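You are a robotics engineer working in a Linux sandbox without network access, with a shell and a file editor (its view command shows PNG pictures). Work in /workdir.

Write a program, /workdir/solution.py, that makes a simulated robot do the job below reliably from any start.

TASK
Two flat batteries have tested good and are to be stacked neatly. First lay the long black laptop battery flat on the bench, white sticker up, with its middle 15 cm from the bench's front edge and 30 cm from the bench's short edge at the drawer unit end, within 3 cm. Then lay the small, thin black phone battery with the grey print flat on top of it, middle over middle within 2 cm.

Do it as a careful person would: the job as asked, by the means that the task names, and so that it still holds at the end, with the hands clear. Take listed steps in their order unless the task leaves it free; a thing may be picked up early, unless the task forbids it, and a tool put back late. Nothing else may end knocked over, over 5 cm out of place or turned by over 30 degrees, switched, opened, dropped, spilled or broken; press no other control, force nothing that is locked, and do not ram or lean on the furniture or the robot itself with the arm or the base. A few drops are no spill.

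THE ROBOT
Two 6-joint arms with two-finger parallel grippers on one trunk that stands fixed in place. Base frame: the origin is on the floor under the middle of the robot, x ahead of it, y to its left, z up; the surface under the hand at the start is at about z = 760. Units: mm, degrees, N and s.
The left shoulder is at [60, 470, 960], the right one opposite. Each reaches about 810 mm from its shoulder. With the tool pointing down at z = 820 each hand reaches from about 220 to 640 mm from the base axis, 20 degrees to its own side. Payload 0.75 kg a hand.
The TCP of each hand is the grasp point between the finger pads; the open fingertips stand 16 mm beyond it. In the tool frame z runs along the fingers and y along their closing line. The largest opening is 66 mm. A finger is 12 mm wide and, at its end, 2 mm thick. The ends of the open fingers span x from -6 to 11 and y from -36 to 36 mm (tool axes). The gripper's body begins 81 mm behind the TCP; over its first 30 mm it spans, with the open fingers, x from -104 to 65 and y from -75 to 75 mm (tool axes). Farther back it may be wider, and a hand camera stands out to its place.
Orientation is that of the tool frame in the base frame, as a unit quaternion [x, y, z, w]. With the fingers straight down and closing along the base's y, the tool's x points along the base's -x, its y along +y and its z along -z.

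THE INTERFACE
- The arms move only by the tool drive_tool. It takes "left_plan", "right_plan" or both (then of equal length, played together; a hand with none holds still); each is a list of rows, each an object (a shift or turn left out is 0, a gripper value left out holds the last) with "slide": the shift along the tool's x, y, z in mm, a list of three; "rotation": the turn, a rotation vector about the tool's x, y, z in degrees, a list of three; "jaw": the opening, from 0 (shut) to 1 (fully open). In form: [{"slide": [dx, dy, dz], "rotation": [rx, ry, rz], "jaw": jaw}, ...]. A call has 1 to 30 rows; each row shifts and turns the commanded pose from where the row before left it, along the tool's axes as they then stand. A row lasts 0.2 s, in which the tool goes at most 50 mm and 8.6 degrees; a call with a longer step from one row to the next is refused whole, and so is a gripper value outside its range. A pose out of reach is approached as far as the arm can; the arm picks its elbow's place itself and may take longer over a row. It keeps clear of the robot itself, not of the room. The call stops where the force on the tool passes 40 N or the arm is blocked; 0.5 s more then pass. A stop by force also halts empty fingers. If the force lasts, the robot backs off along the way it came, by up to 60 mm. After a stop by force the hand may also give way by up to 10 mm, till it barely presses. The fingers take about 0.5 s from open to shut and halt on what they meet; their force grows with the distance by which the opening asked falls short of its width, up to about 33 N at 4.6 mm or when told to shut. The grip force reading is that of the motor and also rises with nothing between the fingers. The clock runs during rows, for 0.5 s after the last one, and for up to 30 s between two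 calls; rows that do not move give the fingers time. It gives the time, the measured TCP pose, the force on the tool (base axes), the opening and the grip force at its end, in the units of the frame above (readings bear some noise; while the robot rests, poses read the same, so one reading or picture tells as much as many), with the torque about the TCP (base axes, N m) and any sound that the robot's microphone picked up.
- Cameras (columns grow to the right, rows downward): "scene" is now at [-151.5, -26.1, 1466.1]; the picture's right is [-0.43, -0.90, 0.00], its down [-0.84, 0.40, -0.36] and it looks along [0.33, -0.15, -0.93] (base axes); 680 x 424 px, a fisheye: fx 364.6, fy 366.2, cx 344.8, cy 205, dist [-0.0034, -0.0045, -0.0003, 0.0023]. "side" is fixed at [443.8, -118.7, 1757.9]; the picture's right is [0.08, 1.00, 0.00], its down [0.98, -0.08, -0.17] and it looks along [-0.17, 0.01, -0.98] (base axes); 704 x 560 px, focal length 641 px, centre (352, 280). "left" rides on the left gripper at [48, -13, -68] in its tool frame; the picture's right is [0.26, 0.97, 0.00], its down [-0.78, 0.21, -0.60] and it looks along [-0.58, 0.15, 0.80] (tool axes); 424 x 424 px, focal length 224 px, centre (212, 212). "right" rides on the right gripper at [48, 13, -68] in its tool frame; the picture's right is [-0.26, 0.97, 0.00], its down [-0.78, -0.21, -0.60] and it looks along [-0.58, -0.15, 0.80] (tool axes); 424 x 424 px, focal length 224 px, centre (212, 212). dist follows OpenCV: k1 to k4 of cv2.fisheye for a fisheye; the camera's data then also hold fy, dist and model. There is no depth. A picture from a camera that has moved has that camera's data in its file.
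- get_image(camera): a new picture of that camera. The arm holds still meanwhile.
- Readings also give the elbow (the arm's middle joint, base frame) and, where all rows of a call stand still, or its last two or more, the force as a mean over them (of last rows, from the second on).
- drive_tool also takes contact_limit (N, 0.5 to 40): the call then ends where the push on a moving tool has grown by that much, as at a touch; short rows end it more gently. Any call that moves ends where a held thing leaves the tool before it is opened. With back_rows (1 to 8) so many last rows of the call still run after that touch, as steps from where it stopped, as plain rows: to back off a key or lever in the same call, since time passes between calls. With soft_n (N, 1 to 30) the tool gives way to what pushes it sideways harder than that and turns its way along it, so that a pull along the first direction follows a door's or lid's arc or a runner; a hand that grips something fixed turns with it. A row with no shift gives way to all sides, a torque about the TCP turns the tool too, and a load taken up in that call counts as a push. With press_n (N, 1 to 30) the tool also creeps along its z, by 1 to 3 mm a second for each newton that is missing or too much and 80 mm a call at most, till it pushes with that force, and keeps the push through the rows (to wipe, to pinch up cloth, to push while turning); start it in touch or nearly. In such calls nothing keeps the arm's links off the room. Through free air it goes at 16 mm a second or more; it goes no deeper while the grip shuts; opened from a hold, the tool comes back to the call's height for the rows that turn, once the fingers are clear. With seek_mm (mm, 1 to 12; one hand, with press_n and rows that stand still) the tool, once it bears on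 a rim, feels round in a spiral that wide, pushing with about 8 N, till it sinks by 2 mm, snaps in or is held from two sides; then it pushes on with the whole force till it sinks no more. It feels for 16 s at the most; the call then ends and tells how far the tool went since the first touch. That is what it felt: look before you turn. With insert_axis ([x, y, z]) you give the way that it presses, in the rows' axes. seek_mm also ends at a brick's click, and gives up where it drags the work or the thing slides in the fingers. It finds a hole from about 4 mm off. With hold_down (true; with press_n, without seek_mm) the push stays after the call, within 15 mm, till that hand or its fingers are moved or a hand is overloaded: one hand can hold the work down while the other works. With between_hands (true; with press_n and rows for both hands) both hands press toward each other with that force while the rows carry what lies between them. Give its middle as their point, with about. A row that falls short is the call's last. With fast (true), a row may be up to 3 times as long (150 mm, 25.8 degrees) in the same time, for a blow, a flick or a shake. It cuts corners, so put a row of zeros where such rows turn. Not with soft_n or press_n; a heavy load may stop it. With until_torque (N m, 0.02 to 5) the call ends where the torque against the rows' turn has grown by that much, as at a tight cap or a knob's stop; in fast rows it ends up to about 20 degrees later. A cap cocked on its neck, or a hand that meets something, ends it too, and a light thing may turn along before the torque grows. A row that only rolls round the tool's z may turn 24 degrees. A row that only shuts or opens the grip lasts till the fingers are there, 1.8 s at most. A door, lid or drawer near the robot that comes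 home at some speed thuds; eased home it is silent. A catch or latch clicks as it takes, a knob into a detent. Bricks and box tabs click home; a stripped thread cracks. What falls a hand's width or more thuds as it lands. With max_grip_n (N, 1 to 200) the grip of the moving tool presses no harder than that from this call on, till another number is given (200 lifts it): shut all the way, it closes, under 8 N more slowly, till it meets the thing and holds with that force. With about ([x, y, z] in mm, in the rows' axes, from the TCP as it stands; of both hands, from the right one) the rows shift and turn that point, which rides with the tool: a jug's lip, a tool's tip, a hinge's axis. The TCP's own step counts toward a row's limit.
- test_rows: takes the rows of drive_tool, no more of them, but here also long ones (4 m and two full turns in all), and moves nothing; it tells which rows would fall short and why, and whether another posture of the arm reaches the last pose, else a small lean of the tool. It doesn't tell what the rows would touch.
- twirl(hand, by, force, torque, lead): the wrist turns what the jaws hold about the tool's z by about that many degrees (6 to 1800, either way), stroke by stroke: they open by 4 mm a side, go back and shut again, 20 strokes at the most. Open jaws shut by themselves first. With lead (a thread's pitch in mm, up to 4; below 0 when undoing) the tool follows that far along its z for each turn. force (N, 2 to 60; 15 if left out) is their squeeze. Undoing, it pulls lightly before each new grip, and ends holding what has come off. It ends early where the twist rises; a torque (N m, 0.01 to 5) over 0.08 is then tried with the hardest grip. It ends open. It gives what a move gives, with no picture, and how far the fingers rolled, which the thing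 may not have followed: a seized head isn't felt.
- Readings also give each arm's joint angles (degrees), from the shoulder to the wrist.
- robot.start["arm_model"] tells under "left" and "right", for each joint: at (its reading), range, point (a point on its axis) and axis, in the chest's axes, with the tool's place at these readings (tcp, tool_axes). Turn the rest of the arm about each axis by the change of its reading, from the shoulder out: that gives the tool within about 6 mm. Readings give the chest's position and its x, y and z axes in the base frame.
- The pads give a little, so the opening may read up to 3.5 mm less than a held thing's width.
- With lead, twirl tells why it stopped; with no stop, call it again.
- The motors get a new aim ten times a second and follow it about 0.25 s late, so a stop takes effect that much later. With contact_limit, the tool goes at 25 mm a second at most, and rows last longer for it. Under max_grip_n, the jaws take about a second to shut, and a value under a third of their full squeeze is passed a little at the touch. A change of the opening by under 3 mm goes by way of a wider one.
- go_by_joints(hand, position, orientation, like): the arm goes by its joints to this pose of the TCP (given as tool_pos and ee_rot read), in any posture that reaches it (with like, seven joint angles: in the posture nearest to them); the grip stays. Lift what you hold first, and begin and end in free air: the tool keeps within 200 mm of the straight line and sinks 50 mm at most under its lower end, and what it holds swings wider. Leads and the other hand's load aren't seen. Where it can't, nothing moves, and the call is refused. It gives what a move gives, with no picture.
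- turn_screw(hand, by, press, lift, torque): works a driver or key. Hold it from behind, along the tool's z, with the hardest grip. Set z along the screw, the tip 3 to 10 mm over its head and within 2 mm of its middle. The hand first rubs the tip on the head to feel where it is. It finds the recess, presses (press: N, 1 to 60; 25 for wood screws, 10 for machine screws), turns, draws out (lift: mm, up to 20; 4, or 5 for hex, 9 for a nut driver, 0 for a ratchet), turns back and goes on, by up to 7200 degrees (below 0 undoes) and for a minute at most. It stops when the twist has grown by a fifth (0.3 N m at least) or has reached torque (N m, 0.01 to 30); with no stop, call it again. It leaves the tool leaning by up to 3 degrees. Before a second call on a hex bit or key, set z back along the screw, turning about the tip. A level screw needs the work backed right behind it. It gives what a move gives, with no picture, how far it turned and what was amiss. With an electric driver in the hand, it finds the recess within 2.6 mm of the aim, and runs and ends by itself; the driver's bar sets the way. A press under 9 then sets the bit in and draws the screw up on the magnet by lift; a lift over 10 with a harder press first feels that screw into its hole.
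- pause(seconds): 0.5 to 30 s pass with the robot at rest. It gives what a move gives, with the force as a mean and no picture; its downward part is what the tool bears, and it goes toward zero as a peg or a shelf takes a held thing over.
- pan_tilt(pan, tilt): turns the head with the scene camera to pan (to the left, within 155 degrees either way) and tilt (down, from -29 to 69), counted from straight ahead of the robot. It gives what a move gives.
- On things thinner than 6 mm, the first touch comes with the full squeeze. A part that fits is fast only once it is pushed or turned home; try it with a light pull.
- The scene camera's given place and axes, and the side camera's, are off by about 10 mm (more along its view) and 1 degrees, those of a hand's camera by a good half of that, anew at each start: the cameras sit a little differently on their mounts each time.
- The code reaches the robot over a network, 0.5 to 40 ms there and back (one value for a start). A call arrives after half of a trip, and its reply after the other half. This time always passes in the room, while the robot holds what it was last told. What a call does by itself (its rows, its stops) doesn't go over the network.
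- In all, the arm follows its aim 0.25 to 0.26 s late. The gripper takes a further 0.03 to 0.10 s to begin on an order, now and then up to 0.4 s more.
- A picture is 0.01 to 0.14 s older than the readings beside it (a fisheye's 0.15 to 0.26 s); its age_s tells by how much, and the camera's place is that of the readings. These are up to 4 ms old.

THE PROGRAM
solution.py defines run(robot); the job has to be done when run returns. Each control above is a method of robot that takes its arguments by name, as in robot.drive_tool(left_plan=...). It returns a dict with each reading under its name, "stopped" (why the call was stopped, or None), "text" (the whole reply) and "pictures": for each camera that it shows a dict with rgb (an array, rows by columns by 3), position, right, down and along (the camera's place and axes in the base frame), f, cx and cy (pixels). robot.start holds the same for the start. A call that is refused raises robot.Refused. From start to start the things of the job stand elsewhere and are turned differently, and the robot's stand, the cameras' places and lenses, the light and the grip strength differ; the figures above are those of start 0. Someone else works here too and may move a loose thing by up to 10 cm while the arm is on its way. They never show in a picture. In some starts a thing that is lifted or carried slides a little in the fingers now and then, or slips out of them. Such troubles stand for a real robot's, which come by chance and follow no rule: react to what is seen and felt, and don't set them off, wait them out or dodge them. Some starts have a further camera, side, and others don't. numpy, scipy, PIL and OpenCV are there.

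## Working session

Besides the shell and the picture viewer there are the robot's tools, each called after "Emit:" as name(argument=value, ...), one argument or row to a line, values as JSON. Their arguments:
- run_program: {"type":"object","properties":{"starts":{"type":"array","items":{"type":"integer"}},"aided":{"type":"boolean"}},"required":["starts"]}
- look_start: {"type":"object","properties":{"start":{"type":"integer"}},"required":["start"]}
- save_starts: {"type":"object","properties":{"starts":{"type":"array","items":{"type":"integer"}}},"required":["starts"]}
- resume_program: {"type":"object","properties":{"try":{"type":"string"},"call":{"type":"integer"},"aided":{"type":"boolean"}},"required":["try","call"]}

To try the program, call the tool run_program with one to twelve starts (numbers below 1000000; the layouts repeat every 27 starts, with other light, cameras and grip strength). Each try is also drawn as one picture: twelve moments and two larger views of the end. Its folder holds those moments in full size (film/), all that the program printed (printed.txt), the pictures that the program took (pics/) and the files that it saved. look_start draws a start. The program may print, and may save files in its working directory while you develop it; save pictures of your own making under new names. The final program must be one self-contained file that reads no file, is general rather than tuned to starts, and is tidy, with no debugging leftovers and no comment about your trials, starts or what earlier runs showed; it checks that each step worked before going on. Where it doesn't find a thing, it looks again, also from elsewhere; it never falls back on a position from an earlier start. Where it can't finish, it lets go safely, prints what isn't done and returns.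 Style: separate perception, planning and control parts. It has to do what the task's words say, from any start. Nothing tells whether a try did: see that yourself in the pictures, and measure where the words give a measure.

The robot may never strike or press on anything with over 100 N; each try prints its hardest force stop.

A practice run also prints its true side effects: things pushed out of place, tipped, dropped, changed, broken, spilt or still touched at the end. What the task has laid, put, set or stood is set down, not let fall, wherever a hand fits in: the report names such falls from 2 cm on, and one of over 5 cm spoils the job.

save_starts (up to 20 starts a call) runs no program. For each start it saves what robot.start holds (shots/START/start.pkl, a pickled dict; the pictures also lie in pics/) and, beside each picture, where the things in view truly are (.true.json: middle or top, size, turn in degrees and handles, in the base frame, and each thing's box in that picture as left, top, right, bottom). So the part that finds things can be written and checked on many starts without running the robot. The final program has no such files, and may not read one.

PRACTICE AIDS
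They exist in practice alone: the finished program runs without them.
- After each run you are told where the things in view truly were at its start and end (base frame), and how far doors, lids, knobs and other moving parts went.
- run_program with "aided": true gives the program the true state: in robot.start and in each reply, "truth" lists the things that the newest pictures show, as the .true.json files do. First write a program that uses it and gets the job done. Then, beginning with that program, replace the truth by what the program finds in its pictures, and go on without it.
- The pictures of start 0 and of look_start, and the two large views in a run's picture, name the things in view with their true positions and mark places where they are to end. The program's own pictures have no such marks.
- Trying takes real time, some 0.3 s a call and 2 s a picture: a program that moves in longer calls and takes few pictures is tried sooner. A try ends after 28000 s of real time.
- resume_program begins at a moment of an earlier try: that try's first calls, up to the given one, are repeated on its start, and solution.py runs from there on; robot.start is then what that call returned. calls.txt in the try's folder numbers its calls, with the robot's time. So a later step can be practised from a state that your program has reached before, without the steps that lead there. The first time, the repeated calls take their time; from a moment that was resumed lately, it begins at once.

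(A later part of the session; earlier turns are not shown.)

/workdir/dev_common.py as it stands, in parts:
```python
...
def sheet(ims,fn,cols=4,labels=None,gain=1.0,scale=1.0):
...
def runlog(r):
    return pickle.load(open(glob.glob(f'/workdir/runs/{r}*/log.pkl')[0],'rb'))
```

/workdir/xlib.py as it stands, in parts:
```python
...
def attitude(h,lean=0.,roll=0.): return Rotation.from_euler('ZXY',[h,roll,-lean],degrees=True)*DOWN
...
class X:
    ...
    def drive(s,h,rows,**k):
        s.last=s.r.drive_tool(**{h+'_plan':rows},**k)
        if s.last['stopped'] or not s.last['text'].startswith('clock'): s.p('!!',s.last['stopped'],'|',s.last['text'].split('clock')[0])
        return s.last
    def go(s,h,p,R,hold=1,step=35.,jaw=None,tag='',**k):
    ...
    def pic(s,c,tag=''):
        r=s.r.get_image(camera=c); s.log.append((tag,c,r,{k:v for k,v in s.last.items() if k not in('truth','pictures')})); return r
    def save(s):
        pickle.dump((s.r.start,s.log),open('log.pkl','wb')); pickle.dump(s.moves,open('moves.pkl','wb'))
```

```bash
cd /workdir; cat pc.py; cat e3.py; cat t6.py
```

```text
from dataclasses import dataclass, replace
import cv2
import numpy as np
from scipy.optimize import least_squares
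from scipy.spatial.transform import Rotation
BENCH_Z=760.
UP=np.array([0.,0,1])
def wrap(a,around=0.): return (a-around+180)%360-180+around
def turn(deg): return Rotation.from_euler('z',deg,degrees=True)

@dataclass(frozen=True)
class Battery:
    name:str
    size:tuple
    marks:tuple     # x0,x1,y0,y1,level
    window:tuple    # x0,x1,y0,y1

LAPTOP=Battery('laptop battery',(260.,36.,16.),(
    (30.5,66.5,-9.6,9.6,1.0),(37,61.5,-4.5,6.5,-.45),
    (-65.5,-38,5,10,.55),(-34.5,-16,5,10,.5),(-14.5,8,5,10,.5),(10,25,5,10,.55),
    (-65,-1.5,-3.4,1.2,.35),(-65,-1.5,-10,-6.2,.2),(-32.3,-29.7,14.4,17,.5),(-18.3,-15.7,15.3,16.7,.6)),(-80,80,-16,17))
PHONE=Battery('phone battery',(60.,42.,5.),(
    (-30,30,-21,21,1.0),(-27.8,27.8,0,18.8,-1.0),(-27.8,27.8,-18.8,-8.4,-1.0),
    (19,27.3,-7.3,-1.1,-.6),(-26.5,16,-5.2,-3.2,.25),(-12.5,24.5,-15,-12.5,.3)),(-34,34,-25,25))

class View:
    def __init__(self,picture,free=None):
        self.rgb=picture['rgb']
        self.grey=self.rgb.astype(np.float32).mean(axis=2)
        self.origin=np.array(picture['position'],float)
        self.axes=Rotation.from_matrix(np.array([picture[k] for k in('right','down','along')]).T).as_matrix()
        self.focal=np.array([picture['f'],picture.get('fy',picture['f'])])
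        self.centre=np.array([picture['cx'],picture['cy']])-.5
        self.dist=picture['dist'] if picture.get('model')=='fisheye' else None
        self.free=np.ones(self.grey.shape,np.uint8) if free is None else free
    def _bend(self,a):
        return a*np.polyval([*self.dist[::-1],1],a*a)
    def project(self,points):
        local=(points-self.origin)@self.axes
        depth=local[...,2:]
        flat=local[...,:2]/np.maximum(depth,1e-3)
        if self.dist is not None:
            r=np.linalg.norm(flat,axis=-1,keepdims=True)+1e-9
            flat=flat*self._bend(np.arctan(r))/r
        return np.where(depth>1,np.clip(self.centre+self.focal*flat,-1e4,1e4),-1e4)
    def rays(self,px):
        flat=(px-self.centre)/self.focal
        if self.dist is not None:
            r=np.linalg.norm(flat,axis=-1,keepdims=True)+1e-9
            a=r.copy()
            for _ in range(4): a+=r-self._bend(a)
            flat=flat*np.tan(a)/r
        return np.concatenate([flat,np.ones_like(flat[...,:1])],-1)@self.axes.T
    def ground(self,px,z):
        d=self.rays(px)
        return self.origin+d*(z-self.origin[2])/np.minimum(d[...,2:],-1e-3)
    def top_view(self,low,high,z,cell,image=None):
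        """rows run along y, columns along x"""
        x,y=np.meshgrid(np.arange(low[0],high[0],cell),np.arange(low[1],high[1],cell))
        px=self.project(np.dstack([x,y,np.full_like(x,z)])).astype(np.float32)
        image=self.grey if image is None else image
        return (cv2.remap(image,px,None,cv2.INTER_LINEAR,borderMode=cv2.BORDER_REPLICATE),
                cv2.remap(self.free,px,None,cv2.INTER_NEAREST)>0)

def render(b,x,y,bx,by):
    out=np.zeros_like(x)
    for x0,x1,y0,y1,level in b.marks:
        out+=level/4*(np.tanh((x-x0)/bx)-np.tanh((x-x1)/bx))*(np.tanh((y-y0)/by)-np.tanh((y-y1)/by))
    return out

@dataclass
class Sighting:
    top:np.ndarray
    rot:Rotation
    score:float
    seen:float=1.
    cov:np.ndarray=None
    @property
    def yaw(self):
        a=self.rot.apply([1,0,0]); return np.degrees(np.arctan2(a[1],a[0]))

def on_face(view,rays,top,rot):
    M=rot.as_matrix(); o=(view.origin-top)@M; d=rays@M
    return o[:2]+d[...,:2]*(-o[2]/np.minimum(d[...,2:],-1e-3))

def fit_print(view,b,top,rot,z0,sz=8.,st=4.,blurs=(3.,1.5,.6),normal=UP):
    x0,x1,y0,y1=b.window
    grid=np.stack(np.meshgrid(np.linspace(x0,x1,17),np.linspace(y0,y1,9),0.),-1).reshape(-1,3)
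    h,w=view.grey.shape
    for blur in blurs:
        px=view.project(top+rot.apply(grid))
        ij=np.round(px).astype(int)
        inside=(ij>=0).all(1)&(ij<[w,h]).all(1)
        seen=view.free[ij[inside,1],ij[inside,0]].sum()/len(ij)
        if seen<.35: return None
        lo,hi=np.maximum(ij[inside].min(0)-12,0),np.minimum(ij[inside].max(0)+12,[w,h])
        area=cv2.contourArea(cv2.convexHull(ij[inside].astype(np.int32)))
        stride=max(1,int(np.sqrt(area/2500)))
        scale=np.clip(np.sqrt(area)/70,.4,2.)
        sigma=max(blur*scale,.5*stride)
        image=cv2.GaussianBlur(view.grey,(0,0),sigma)
        px=np.stack(np.meshgrid(np.arange(lo[0],hi[0],stride),np.arange(lo[1],hi[1],stride)),-1).reshape(-1,2)
        rays=view.rays(px); q=on_face(view,rays,top,rot)
        span=np.hypot(on_face(view,view.rays(px+[1,0]),top,rot)-q,on_face(view,view.rays(px+[0,1]),top,rot)-q)
        soft=1.2*np.hypot(sigma,.8)*span
        pad=np.minimum(sigma*span,4)
        keep=((q>[x0,y0]-pad)&(q<[x1,y1]+pad)).all(1)&(view.free[px[:,1],px[:,0]]>0)
        if keep.sum()<60: return None
        px,rays,soft,q=px[keep],rays[keep],soft[keep],q[keep]
        shade=np.linalg.qr(np.c_[np.ones(len(q)),q])[0]
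        flat=lambda v:v-shade@(shade.T@v)
        unit=lambda v:v/(np.linalg.norm(v)+1e-9)
        seen_print=unit(flat(image[px[:,1],px[:,0]]))
        def pose(p): return top+p[:3],Rotation.from_rotvec(p[3:],degrees=True)*rot
        def drawn(p): return unit(flat(render(b,*on_face(view,rays,*pose(p)).T,*soft.T)))
        weight=np.sqrt(min(len(q)/(4*sigma**2+4)*stride**2,300)/.1)
        def residual(p):
            t,r=pose(p)
            return np.r_[weight*(drawn(p)-seen_print),(t[2]-z0)/sz,np.degrees(r.apply(UP)-normal)/st]
        res=least_squares(lambda p:residual(p-1),np.ones(6),diff_step=1e-2,ftol=1e-3,xtol=1e-3,max_nfev=15)
        score=drawn(res.x-1)@seen_print
        top,rot=pose(res.x-1)
        if score<.3: return None
    return Sighting(top,rot,score,seen,np.linalg.inv(res.jac.T@res.jac+1e-6*np.eye(6)))

def candidates(view,b,low,high,z,count=5,cell=2.):
    top,ok=view.top_view(low,high,z,cell)
    if ok.sum()<50: return []
    w=cv2.GaussianBlur(ok.astype(np.float32),(0,0),12/cell)+1e-3
    img=np.log(top+12)*ok
    img=(img-cv2.GaussianBlur(img,(0,0),12/cell)/w)*ok
    img=cv2.GaussianBlur(img,(0,0),1.5/cell)
    x0,x1,y0,y1=b.window
    r=int(np.hypot(x1,y1)/cell)+1
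    gx,gy=np.meshgrid(*[np.arange(-r,r+1)*cell]*2)
    best=np.zeros_like(img); yaws=np.zeros_like(img)
    corr=lambda a,k:cv2.filter2D(a,-1,k.astype(np.float32),borderType=cv2.BORDER_CONSTANT)
    for yaw in np.arange(0,360,360/np.ceil(2*np.pi*np.hypot(x1,y1)/7)):
        c,s=np.cos(np.radians(yaw)),np.sin(np.radians(yaw))
        x,y=c*gx+s*gy,c*gy-s*gx
        inside=((x>x0-3)&(x<x1+3)&(y>y0-3)&(y<y1+3))
        t=render(b,x,y,3.,3.).astype(np.float32)
        t=(t-cv2.GaussianBlur(t,(0,0),12/cell,borderType=cv2.BORDER_CONSTANT))*inside
        t=(t-t[inside].mean())*inside
        ncc=corr(img,t/np.linalg.norm(t))/np.sqrt(np.maximum(corr(img*img,inside),0)+inside.sum()*.04**2)
        yaws[ncc>best]=yaw; best=np.maximum(best,ncc)
    out=[]
    for _ in range(count):
        i,j=np.unravel_index(best.argmax(),best.shape)
        out.append((np.array([low[0]+j*cell,low[1]+i*cell,z]),yaws[i,j],best[i,j]))
        cv2.circle(best,(int(j),int(i)),int(14/cell),0,-1)
    return out
def run(robot):
    x=X(robot)
    def truth(r): return {t['name']:t for t in r['truth']}
    x.go('left',[300,480,1050],attitude(0),tag='park')
    x.go('right',[330,-480,1050],attitude(0),tag='park')
    robot.pan_tilt(pan=-5,tilt=50)
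    x.pic('scene','parked'); T=truth(x.pic('side','parked'))
    for p,hd,ln in [([320,-300,1060],100,-15),([380,-250,1060],100,-15),([330,-200,1060],60,-25),([340,-180,1080],0,-20),([360,-200,1060],-45,-20)]:
        x.go('right',p,attitude(hd,ln),tag='survey'); x.pic('right','survey')
    L=np.array(T['laptop battery']['centre'])
    G=np.array(T['bench end']['top'][:2])+Rotation.from_euler('z',T['bench end']['yaw']+90,degrees=True).apply([-50,20,0])[:2]
    hd=T['laptop battery']['yaw']+180; R=attitude(hd,18)
    for h in [150,100,60,35]:
        x.go('right',at(L,h,R),R,tag=f'L{h}'); x.pic('right',f'L{h}')
    T=truth(x.pic('side','L')); 
    if np.linalg.norm(T['laptop battery']['centre']-L)>3: x.p('MOVED',L,T['laptop battery'])
    L=np.array(T['laptop battery']['centre']); hd=wrap(T['laptop battery']['yaw']+180,hd); R=attitude(hd,18)
    x.settle('right',at(L,32,R),R,tag='hover'); x.pic('right','Lhover')
    x.settle('right',at(L,5,R),R,tag='low',step=10); x.pic('right','Llow')
    x.drive('right',[{'jaw':0}]); x.show('right','shut'); x.pic('right','Lshut')
    x.settle('right',at(L,25,R),R,tag='lift',step=10,tol=4); x.pic('right','Llift')
    x.p(truth(x.pic('side','lifted'))['laptop battery'])
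    for f in (.25,.5,.75,1):
        x.settle('right',at(L[:2]+f*(G-L[:2]),25,R),R,tag='carry',step=15,tol=4,n=2)
    x.pic('right','Lcarried'); x.p(truth(x.pic('side','carried'))['laptop battery'])
    x.settle('right',at(G,3,R),R,tag='lower',step=8,tol=2,n=4); x.pic('right','Ldown')
    x.drive('right',[{'jaw':1}]); x.show('right','open')
    x.settle('right',at(G,100,R),R,tag='away',tol=20); x.pic('right','Laway')
    x.go('right',[330,-480,1050],attitude(0),tag='park')
    T=truth(x.pic('side','placed')); x.p(G,T['laptop battery']); x.pic('scene','placed')
    P=np.array(T['phone battery']['centre'])
    rad=azim('left',P); hd=T['phone battery']['yaw']; hd=(hd-rad+90)%180-90+rad
    if P[0]>500: hd=np.clip(hd,rad-30,rad+30)
    x.go('left',[420,250,1000],attitude(rad,0),tag='over'); x.pic('left','over')
    R=attitude(hd,30)
    for h in [150,100,60,35,20]:
        x.go('left',at(P,h,R),R,tag=f'P{h}'); x.pic('left',f'P{h}')
    T=truth(x.pic('side','P'))
    if np.linalg.norm(T['phone battery']['centre']-P)>3: x.p('MOVED',P,T['phone battery'])
    R=attitude(azim('left',np.r_[G,0]),30)
    x.settle('left',at(P,60,R),R,tag='up',tol=10)
    for h in [60,40,25]:
        x.settle('left',at(G,16+h,R),R,tag=f'G{h}',tol=4); x.pic('left',f'G{h}')
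    x.settle('left',at(P,150,R),R,tag='up',tol=30)
    for j in [1,.65,.3,0]:
        x.drive('left',[{'jaw':j},{},{}]); x.pic('left',f'jaw{j}')
    R=attitude(10,50); x.go('right',[450,-400,1000],R)
    for j in [1,.65,.3,0]:
        x.drive('right',[{'jaw':j},{},{}]); x.pic('right',f'jaw{j}')
    x.save()
from dev_common import *
from pc import *
np.set_printoptions(precision=2,suppress=True,linewidth=200)
def mount(v,rd,h):
    T=Rot.from_quat(rd[h+'_ee_rot']).as_matrix()
    return T.T@(v.origin-rd[h+'_tool_pos']),T.T@v.axes
sets={}
for s in starts():
    d,_=load(s)
    for h in('left','right'): sets.setdefault((s,h),[]).append((View(d['pictures'][h]),d))
for r in ['006_start9','006_start29','006_start1','006_start3','006_start16']:
    st,log=runlog(r)
    for e in log:
        if e[0][:3] in('jaw','sur','ove') or e[0] in('P150','P100'):
            if e[3][e[1]+'_width']>15: sets[(int(r[9:]),e[1])].append((View(e[2]['pictures'][e[1]]),e[3]))
M={h:(np.mean([mount(v,rd,h)[0] for k,S in sets.items() if k[1]==h for v,rd in S],0),Rot.from_matrix([mount(v,rd,h)[1] for k,S in sets.items() if k[1]==h for v,rd in S]).mean().as_matrix()) for h in('left','right')}
print(M['left'][0],M['right'][0],np.std([mount(v,rd,'left')[0] for k,S in sets.items() if k[1]=='left' for v,rd in S],0))
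def segs(m,w):
    xa,xb,xc,ya,xd,yd,yc,yt=m; out=[]
    for s in(-1,1):
        A=[xa,s*(w/2+yt),16];B=[xb,s*(w/2+yt),16];C=[xc,s*(w/2+yc),-34];A2=[xa,s*(w/2+ya),16];D=[xd,s*(w/2+yd),-14]
        out+=[(A,B,4,s),(B,C,16,s),(D,A2,16,s)]
    return out
def pr(h,X,c):
    o,R=M[h]; l=(np.array(X)-o-c[:3])@(Rot.from_rotvec(c[3:],degrees=True).as_matrix()@R)
    return 211.5+223.8*l[...,:2]/l[...,2:]
def line_res(m,c,h,w,pts):
    r=[];S=segs(m,w)
    for i,P in pts:
        a,b=pr(h,[S[i][0],S[i][1]],c); n=np.array([a[1]-b[1],b[0]-a[0]]); n/=np.linalg.norm(n)
        r+=list((P-a)@n)
    return r
pts=[(0,[(121.3,189.4),(133,203)]),(1,[(133,203),(87.5,400)]),(2,[(121.3,189.4),(0,253)]),(3,[(269.4,150.6),(270,167.5)]),(4,[(270,167.5),(379,392)]),(5,[(269.4,150.6),(424,174)])]
pts=[(i,np.array(p)) for i,p in pts]
m0=np.array([6,-6,-20,1,12,20,2.,0])
o=least_squares(lambda p:np.r_[line_res(p[:8],p[8:],'right',66,pts),(p[:8]-m0)/[1,1,20,1,20,20,5,.5],p[8:]/[4,4,4,.6,.6,.6]],np.r_[m0,np.zeros(6)])
print(o.x,o.fun[:12]); m=o.x[:8]
def samples(m,w):
    X=[];D=[];I=[]
    for i,(a,b,n,s) in enumerate(segs(m,w)):
        a,b=np.array(a),np.array(b)
        for t in (np.arange(n)+.5)/n: X.append(a+(b-a)*t);D.append((b-a)*s/np.linalg.norm(b-a));I.append(i)
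    return np.array(X),np.array(D),np.array(I)
def edge(img,h,X,D,c,offs):
    u=pr(h,X,c);t=pr(h,X+D,c)-u;t/=np.linalg.norm(t,axis=1,keepdims=True);n=np.c_[-t[:,1],t[:,0]]
    P=u[:,None]+n[:,None]*offs[None,:,None]
    f=lambda q:cv2.remap(img,q.astype(np.float32),None,cv2.INTER_LINEAR,borderMode=cv2.BORDER_REPLICATE)
    ok=((P>2)&(P<421)).all(-1)
    return (f(P+n[:,None]*1.2)-f(P-n[:,None]*1.2))*ok,P
C={}
for k,S in sets.items():
    h=k[1]; best=None
    imgs=[cv2.GaussianBlur(np.log(v.grey+8),(0,0),2.) for v,rd in S[:4]]
    G=np.stack(np.meshgrid(*[np.arange(-14,14.1,2)]*3),-1).reshape(-1,3); sc=np.zeros(len(G))
    for img,(v,rd) in zip(imgs,S):
        X,D,I=samples(m,rd[h+'_width']); z=np.zeros(6)
        u=pr(h,X[None]-G[:,None],z);t=pr(h,X[None]+D-G[:,None],z)-u;t/=np.linalg.norm(t,axis=-1,keepdims=True);n=np.stack([-t[...,1],t[...,0]],-1)
        f=lambda q:cv2.remap(img,q.astype(np.float32),None,cv2.INTER_LINEAR,borderMode=cv2.BORDER_REPLICATE)
        sc+=(np.tanh((f(u+2*n)-f(u-2*n))/.3)*((u>2)&(u<421)).all(-1)).mean(1)
    C[k]=np.r_[G[sc.argmax()],0,0,0]
for it in range(6):
    obs={}
    for k,S in sets.items():
        obs[k]=[]
        for v,rd in S:
            w=rd[k[1]+'_width'];X,D,I=samples(m,w);offs=np.arange(-4,4.01,.25)*(1.5 if it==0 else 1)
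            g,P=edge(cv2.GaussianBlur(v.grey,(0,0),.8),k[1],X,D,C[k],offs); j=g.argmax(1); good=(g.max(1)>8)&(j>0)&(j<len(offs)-1)
            P=P[np.arange(len(j)),j]
            obs[k].append((w,[(i,P[(I==i)&good]) for i in range(6)]))
    def rk(m,c,k): return np.r_[np.concatenate([line_res(m,c,k[1],w,p) for w,p in obs[k]])/np.sqrt(len(obs[k]))*2,c/[4,4,4,.6,.6,.6]]
    K=list(sets)
    from scipy.sparse import lil_matrix
    L=[len(rk(m,C[k],k)) for k in K]; sp=lil_matrix((sum(L),8+6*len(K)));a=0
    for i,l in enumerate(L): sp[a:a+l,:8]=1;sp[a:a+l,8+6*i:14+6*i]=1;a+=l
    o=least_squares(lambda p:np.concatenate([rk(p[:8],p[8+6*i:14+6*i],k) for i,k in enumerate(K)]),np.r_[m,np.concatenate([C[k] for k in K])],jac_sparsity=sp,loss='soft_l1',max_nfev=25,x_scale='jac')
    m=o.x[:8]; C={k:o.x[8+6*i:14+6*i] for i,k in enumerate(K)}
    A=np.array(list(C.values())); print(m,'mean',A.mean(0),'sd',A.std(0),np.median(abs(o.fun)))
for k in K:
    if len(sets[k])>1: print(k,C[k])
pickle.dump((m,C,M),open('fing.pkl','wb'))
ims=[]
for k in [(9,'right'),(29,'right'),(16,'left'),(2,'left'),(4,'left'),(7,'right'),(11,'left'),(12,'right')]:
    v,rd=sets[k][-3 if len(sets[k])>1 else 0]; im=(255*(v.rgb/255.)**.55).astype(np.uint8).copy(); X,D,I=samples(m,rd[k[1]+'_width'])
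    for u in pr(k[1],X,C[k]): cv2.circle(im,tuple(np.round(u).astype(int).tolist()),1,(255,0,0),-1)
    ims.append(im)
sheet(ims,'viz/a.png',4)
```

```bash
cd /workdir; python - <<'E'
import re
s=open('dev_common.py').read()
s=s.replace("glob.glob(f'/workdir/runs/{r}*/log.pkl')[0]","f'/workdir/runs/{r}/log.pkl'")
open('dev_common.py','w').write(s)
E
cat > e4.py <<'E'
def run(robot):
    x=X(robot)
    def truth(r): return {t['name']:t for t in r['truth']}
    x.go('left',[330,480,1050],attitude(0),tag='park')
    x.go('right',[330,-480,1050],attitude(0),tag='park')
    for h,s in(('left',1),('right',-1)):
        x.go(h,[548,470*s,1262],attitude(0,70),tag='wall')
        for j in [1,.65,.3,0]:
            x.drive(h,[{'jaw':j},{},{}]); x.pic(h,f'wall{j}')
        x.drive(h,[{'jaw':1},{},{}])
        x.go(h,[500,470*s,1330],attitude(0,100),tag='wall2'); x.pic(h,'wall_b')
    robot.pan_tilt(pan=-5,tilt=50)
    x.pic('scene','parked'); x.pic('side','parked')
    robot.pan_tilt(pan=-35,tilt=50); x.pic('scene','parked_r')
    x.go('right',[330,-480,1050],attitude(0),tag='park'); x.pic('right','park')
    for p,hd,ln in [([380,-350,1060],60,-15),([380,-250,1060],100,-15),([430,-250,1000],100,-20),([400,-200,1080],140,-15)]:
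        x.go('right',p,attitude(hd,ln),tag='survey'); x.pic('right','survey')
    x.save()
E
cat xlib.py e4.py > solution.py
```

```text
(no output)
```

Emit:
run_program(
  starts=[1,2,4,11],
  aided=true,
)

```text
start 1: the program ran to its end; ended at 42 s after 41 calls; force stops 0; side effects: none; picture: runs/007_start1/film.png
truly, at the start (base frame, mm): laptop battery middle [488.0, -207.0, 768.0], turned -90.0 degrees; bench end top [400.0, -140.0, 760.0], turned -90.0 degrees; phone battery middle [294.0, 62.0, 762.0], turned -171.0 degrees; second network plug middle [417.0, 40.0, 765.0], turned -90.0 degrees; first network plug middle [417.0, 80.0, 765.0], turned -90.0 degrees; blue patch lead middle [477.0, 23.0, 763.0]; print key middle [617.0, -390.0, 831.0], slid to -0.0 (shut 0.0, open 2.0); blue memory bundle middle [506.0, 162.0, 785.0], turned -114.0 degrees; label printer middle [655.0, -362.0, 802.0], turned -90.0 degrees; black banana plug middle [596.0, -7.0, 795.0], turned -166.0 degrees; green memory bundle middle [520.0, 185.0, 770.0], turned -126.0 degrees; meter dial middle [604.0, 38.0, 800.0], turned to -60.0 degrees (shut -60.0, open 60.0); cable test key middle [562.0, 156.0, 785.0], slid to -0.0 (shut 0.0, open 2.0); red test lead middle [587.0, 104.0, 788.0]; clear memory tray middle [522.0, 183.0, 768.0], turned -126.0 degrees; multimeter middle [602.0, 44.0, 778.0], turned -166.0 degrees
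truly, at the end (base frame, mm): laptop battery middle [488.0, -207.0, 768.0], turned -90.0 degrees; bench end top [400.0, -140.0, 760.0], turned -90.0 degrees; phone battery middle [294.0, 62.0, 762.0], turned -171.0 degrees; red test probe middle [569.0, -115.0, 765.0], turned -93.0 degrees; black test probe middle [595.0, -120.0, 765.0], turned -93.0 degrees; print key middle [617.0, -390.0, 831.0], slid to -0.0 (shut 0.0, open 2.0); black banana plug middle [596.0, -7.0, 795.0], turned -166.0 degrees; blue patch lead middle [477.0, 23.0, 763.0]; second network plug middle [417.0, 40.0, 765.0], turned -90.0 degrees; black test lead middle [625.0, -62.0, 774.0]; label printer middle [655.0, -362.0, 802.0], turned -90.0 degrees; red banana plug middle [631.0, 2.0, 795.0], turned -166.0 degrees; meter dial middle [604.0, 38.0, 800.0], turned to -60.0 degrees (shut -60.0, open 60.0); first network plug middle [417.0, 80.0, 765.0], turned -90.0 degrees; multimeter middle [602.0, 44.0, 778.0], turned -166.0 degrees; monitor panel middle [746.0, 407.0, 950.0], turned to -0.0 degrees (shut 0.0, open 15.0)
truly, parts that move: print key slides from 0 (shut) to 2 (open) mm: -0 at the start, -0 to -0 on the way, -0 at the end; meter dial turns from -60 (shut) to 60 (open) degrees: -60 at the start, -60 to -60 on the way, -60 at the end; cable test key slides from 0 (shut) to 2 (open) mm: -0 at the start, -0 to -0 on the way, -0 at the end; laptop fan wheel turns from 0 (shut) to 360 (open) degrees: 0 at the start, 0 to 0 on the way, 0 at the end; laptop lid turns from 0 (shut) to 130 (open) degrees: -0 at the start, -0 to -0 on the way, -0 at the end; left arrow key slides from 0 (shut) to 3 (open) mm: -0 at the start, -0 to -0 on the way, -0 at the end; down arrow key slides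 from 0 (shut) to 3 (open) mm: -0 at the start, -0 to -0 on the way, -0 at the end; right arrow key slides from 0 (shut) to 3 (open) mm: -0 at the start, -0 to -0 on the way, -0 at the end

start 2: the program ran to its end; ended at 43 s after 41 calls; force stops 0; side effects: none; picture: runs/007_start2/film.png
truly, at the start (base frame, mm): laptop battery middle [520.0, -159.0, 768.0], turned -90.0 degrees; bench end top [450.0, -90.0, 760.0], turned -90.0 degrees; phone battery middle [355.0, 133.0, 762.0], turned -107.0 degrees; first network plug middle [467.0, 130.0, 765.0], turned -90.0 degrees; second network plug middle [467.0, 90.0, 765.0], turned -90.0 degrees; print key middle [667.0, -340.0, 831.0], slid to -0.0 (shut 0.0, open 2.0); blue patch lead middle [527.0, 73.0, 763.0]; blue memory bundle middle [556.0, 212.0, 785.0], turned -114.0 degrees; green memory bundle middle [570.0, 235.0, 770.0], turned -126.0 degrees; label printer middle [705.0, -312.0, 802.0], turned -90.0 degrees; clear memory tray middle [572.0, 233.0, 768.0], turned -126.0 degrees; cable test key middle [612.0, 206.0, 785.0], slid to -0.0 (shut 0.0, open 2.0); red test lead middle [637.0, 154.0, 788.0]; computer mouse middle [549.0, 322.0, 774.0], turned -102.0 degrees; red test probe middle [619.0, -65.0, 765.0], turned -93.0 degrees; meter dial middle [654.0, 88.0, 800.0], turned to -60.0 degrees (shut -60.0, open 60.0)
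truly, at the end (base frame, mm): laptop battery middle [520.0, -159.0, 768.0], turned -90.0 degrees; bench end top [450.0, -90.0, 760.0], turned -90.0 degrees; phone battery middle [355.0, 133.0, 762.0], turned -107.0 degrees; print key middle [667.0, -340.0, 831.0], slid to -0.0 (shut 0.0, open 2.0); red test probe middle [619.0, -65.0, 765.0], turned -93.0 degrees; black test probe middle [645.0, -70.0, 765.0], turned -93.0 degrees; label printer middle [705.0, -312.0, 802.0], turned -90.0 degrees; second network plug middle [467.0, 90.0, 765.0], turned -90.0 degrees; blue patch lead middle [527.0, 73.0, 763.0]; black banana plug middle [646.0, 43.0, 795.0], turned -166.0 degrees; black test lead middle [675.0, -12.0, 774.0]
truly, parts that move: print key slides from 0 (shut) to 2 (open) mm: -0 at the start, -0 to -0 on the way, -0 at the end; cable test key slides from 0 (shut) to 2 (open) mm: -0 at the start, -0 to -0 on the way, -0 at the end; meter dial turns from -60 (shut) to 60 (open) degrees: -60 at the start, -60 to -60 on the way, -60 at the end; laptop fan wheel turns from 0 (shut) to 360 (open) degrees: 0 at the start, 0 to 0 on the way, 0 at the end; laptop lid turns from 0 (shut) to 130 (open) degrees: -0 at the start, -0 to -0 on the way, -0 at the end; battery lock slider slides from 0 (shut) to 3 (open) mm: 0 at the start, 0 to 0 on the way, 0 at the end; right arrow key slides from 0 (shut) to 3 (open) mm: -0 at the start, -0 to -0 on the way, -0 at the end; pad zero key slides from 0 (shut) to 3 (open) mm: -0 at the start, -0 to -0 on the way, -0 at the end

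start 4: the program ran to its end; ended at 42 s after 41 calls; force stops 0; side effects: none; picture: runs/007_start4/film.png
truly, at the start (base frame, mm): laptop battery middle [557.0, -171.0, 768.0], turned -135.0 degrees; bench end top [537.0, -99.0, 760.0], turned -135.0 degrees; phone battery middle [629.0, 99.0, 762.0], turned 76.0 degrees; print key middle [514.0, -429.0, 831.0], slid to -0.0 (shut 0.0, open 2.0); second network plug middle [677.0, 16.0, 765.0], turned -135.0 degrees; label printer middle [561.0, -436.0, 802.0], turned -135.0 degrees; first network plug middle [705.0, 45.0, 765.0], turned -135.0 degrees; red test probe middle [675.0, -201.0, 765.0], turned -138.0 degrees; black test probe middle [690.0, -223.0, 765.0], turned -138.0 degrees; blue patch lead middle [707.0, -38.0, 763.0]; computer power button middle [667.0, -434.0, 796.0], slid to -0.0 (shut 0.0, open 2.0); black test lead middle [752.0, -203.0, 774.0]; black banana plug middle [771.0, -143.0, 795.0], turned 149.0 degrees
truly, at the end (base frame, mm): laptop battery middle [557.0, -171.0, 768.0], turned -135.0 degrees; bench end top [537.0, -99.0, 760.0], turned -135.0 degrees; phone battery middle [629.0, 99.0, 762.0], turned 76.0 degrees; print key middle [514.0, -429.0, 831.0], slid to -0.0 (shut 0.0, open 2.0); label printer middle [561.0, -436.0, 802.0], turned -135.0 degrees; red test probe middle [675.0, -201.0, 765.0], turned -138.0 degrees; black test probe middle [690.0, -223.0, 765.0], turned -138.0 degrees; computer power button middle [667.0, -434.0, 796.0], slid to -0.0 (shut 0.0, open 2.0)
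truly, parts that move: print key slides from 0 (shut) to 2 (open) mm: -0 at the start, -0 to -0 on the way, -0 at the end; computer power button slides from 0 (shut) to 2 (open) mm: -0 at the start, -0 to -0 on the way, -0 at the end

start 11: the program ran to its end; ended at 43 s after 41 calls; force stops 0; side effects: none; picture: runs/007_start11/film.png
truly, at the start (base frame, mm): laptop battery middle [485.0, -108.0, 768.0], turned -90.0 degrees; bench end top [400.0, -40.0, 760.0], turned -90.0 degrees; phone battery middle [289.0, 189.0, 762.0], turned 100.0 degrees; first network plug middle [417.0, 180.0, 765.0], turned -90.0 degrees; second network plug middle [417.0, 140.0, 765.0], turned -90.0 degrees; blue memory bundle middle [506.0, 261.0, 785.0], turned -114.0 degrees; blue patch lead middle [477.0, 123.0, 763.0]; green memory bundle middle [520.0, 285.0, 770.0], turned -126.0 degrees; cable test key middle [562.0, 256.0, 785.0], slid to -0.0 (shut 0.0, open 2.0); clear memory tray middle [523.0, 283.0, 768.0], turned -126.0 degrees; red test lead middle [588.0, 204.0, 788.0]; meter dial middle [604.0, 138.0, 800.0], turned to -60.0 degrees (shut -60.0, open 60.0); black banana plug middle [596.0, 93.0, 795.0], turned -166.0 degrees; computer mouse middle [499.0, 372.0, 774.0], turned -102.0 degrees; cable tester middle [586.0, 263.0, 772.0], turned -136.0 degrees; multimeter middle [602.0, 144.0, 778.0], turned -166.0 degrees
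truly, at the end (base frame, mm): laptop battery middle [485.0, -108.0, 768.0], turned -90.0 degrees; bench end top [400.0, -40.0, 760.0], turned -90.0 degrees; phone battery middle [289.0, 189.0, 762.0], turned 100.0 degrees; print key middle [617.0, -290.0, 831.0], slid to -0.0 (shut 0.0, open 2.0); label printer middle [655.0, -262.0, 802.0], turned -90.0 degrees; red test probe middle [569.0, -15.0, 765.0], turned -93.0 degrees; black test probe middle [595.0, -20.0, 765.0], turned -93.0 degrees; computer power button middle [728.0, -185.0, 796.0], slid to -0.0 (shut 0.0, open 2.0); monitor panel middle [747.0, 507.0, 950.0], turned to -0.0 degrees (shut 0.0, open 15.0); black test lead middle [625.0, 38.0, 774.0]; black banana plug middle [596.0, 93.0, 795.0], turned -166.0 degrees; blue patch lead middle [477.0, 123.0, 763.0]; second network plug middle [417.0, 140.0, 765.0], turned -90.0 degrees
truly, parts that move: cable test key slides from 0 (shut) to 2 (open) mm: -0 at the start, -0 to -0 on the way, -0 at the end; meter dial turns from -60 (shut) to 60 (open) degrees: -60 at the start, -60 to -60 on the way, -60 at the end; laptop lid turns from 0 (shut) to 130 (open) degrees: -0 at the start, -0 to -0 on the way, -0 at the end; pad full stop key slides from 0 (shut) to 3 (open) mm: -0 at the start, -0 to -0 on the way, -0 at the end; pad zero key slides from 0 (shut) to 3 (open) mm: -0 at the start, -0 to -0 on the way, -0 at the end; laptop fan wheel turns from 0 (shut) to 360 (open) degrees: 0 at the start, 0 to 0 on the way, 0 at the end; right arrow key slides from 0 (shut) to 3 (open) mm: -0 at the start, -0 to -0 on the way, -0 at the end; pad enter key slides from 0 (shut) to 3 (open) mm: -0 at the start, -0 to -0 on the way, -0 at the end
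```

```bash
cd /workdir; cat runs/007_start1/out.txt; python - <<'E'
from dev_common import *
ims=[];lab=[]
for s in (1,2,4,11):
    st,log=runlog(f'007_start{s}')
    for e in log:
        if e[0] in('wall1','wall0.3','wall_b'): ims.append(e[2]['pictures'][e[1]]['rgb']); lab.append(f'{s} {e[0]} {e[1]}')
sheet(ims,'viz/a.png',6,lab,scale=.75)
E
```

```text
park l at [ 330.9  479.9 1045.1] err [ 0.9 -0.1 -4.9] rot [ 0.  -0.6 -1.1] F [9.9, -0.2, 0.5] w 66.0
park r at [ 329.2 -479.2 1043.6] err [-0.8  0.8 -6.4] rot [-0.  -1.1  0.3] F [3.0, 1.7, -5.9] w 66.0
wall l at [ 543.   476.5 1259. ] err [-5.   6.5 -3. ] rot [ 0.1 -0.5 -1.2] F [-13.3, 1.4, -10.1] w 66.0
wall2 l at [ 511.4  475.2 1312.8] err [ 11.4   5.2 -17.2] rot [ 0.3 -5.4 -1.4] F [13.9, 1.3, 8.4] w 65.6
wall r at [ 543.3 -473.  1260.3] err [-4.7 -3.  -1.7] rot [-0.  -0.6  0.6] F [-11.8, -2.3, -9.0] w 66.0
wall2 r at [ 504.9 -472.5 1325.2] err [ 4.9 -2.5 -4.8] rot [-0.4 -1.1  0.6] F [13.0, -0.1, 8.2] w 66.0
park r at [ 330.6 -480.5 1055.3] err [ 0.6 -0.5  5.3] rot [-0.1  1.4  0.5] F [2.5, -0.4, 4.9] w 66.0
survey r at [ 377.7 -352.2 1061.1] err [-2.3 -2.2  1.1] rot [-0.5  0.4 -0. ] F [-13.1, -7.6, -8.9] w 66.0
survey r at [ 377.5 -251.9 1061.7] err [-2.5 -1.9  1.7] rot [-0.4 -0.1 -0.1] F [-10.4, -10.4, -6.5] w 66.0
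survey r at [ 427.  -251.5 1002.2] err [-3.  -1.5  2.2] rot [-0.3  0.2  0.2] F [-13.9, -10.4, -5.3] w 66.0
survey r at [ 402.7 -199.4 1067.1] err [  2.7   0.6 -12.9] rot [-0.7 -0.2  1.6] F [-0.9, -1.3, -8.6] w 66.0
```

View /workdir/viz/a.png

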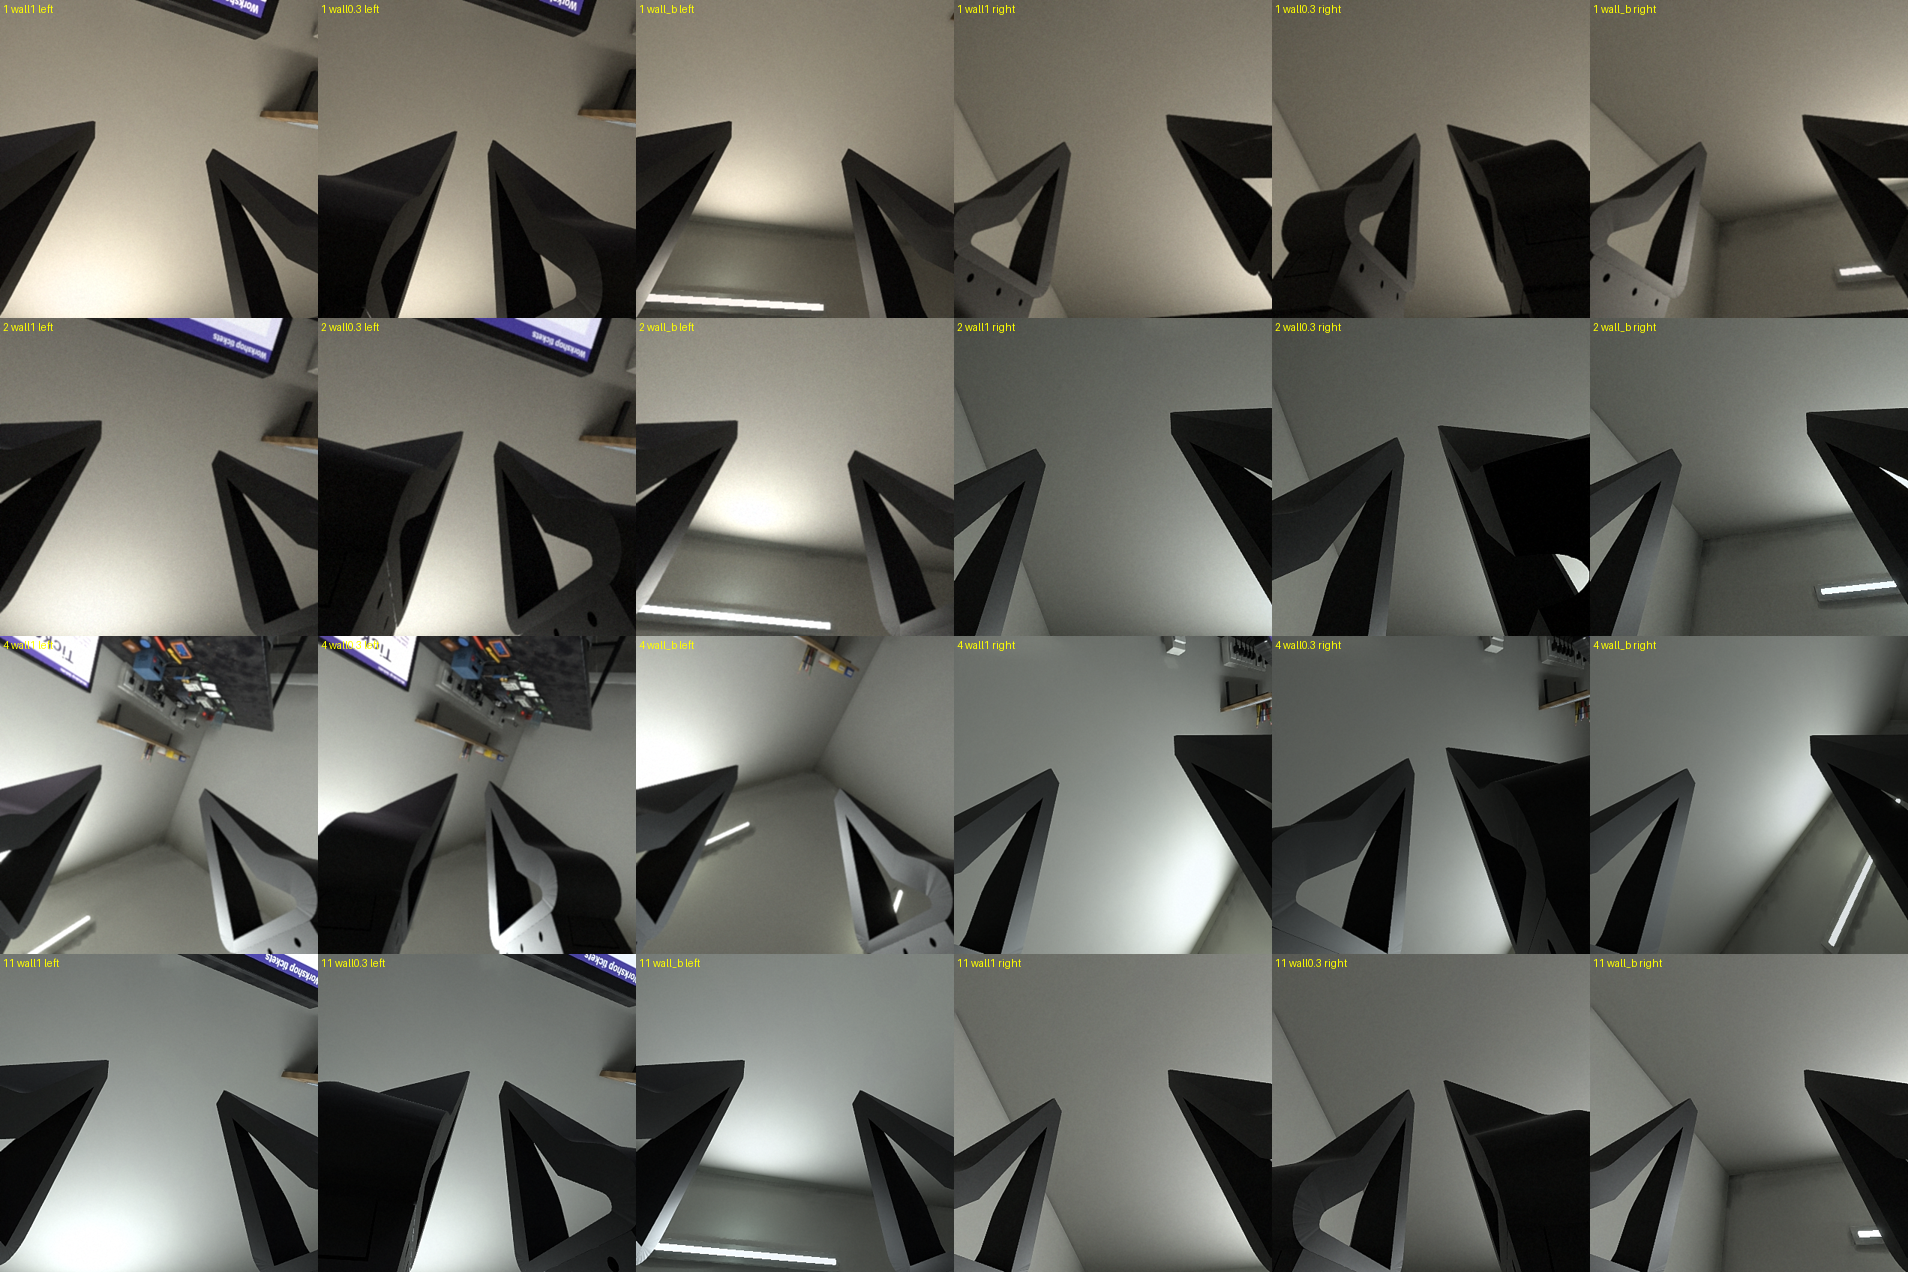

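```bash
cd /workdir; python - <<'E'
from dev_common import *
ims=[];lab=[]
for s in (1,2,4,11):
    st,log=runlog(f'007_start{s}')
    for e in log:
        if e[0] in('park','survey'): ims.append(e[2]['pictures'][e[1]]['rgb']); lab.append(f'{s} {e[0]} {e[1]}')
sheet(ims,'viz/a.png',5,lab,scale=.9,gain=1.4)
ims=[];lab=[]
for s in (1,2,4,11):
    st,log=runlog(f'007_start{s}')
    for e in log:
        if e[1]=='scene': ims.append(e[2]['pictures'][e[1]]['rgb']); lab.append(f'{s} {e[0]} {e[1]}')
sheet(ims,'viz/b.png',2,lab,gain=1.3)
E
```

```text
(no output)
```

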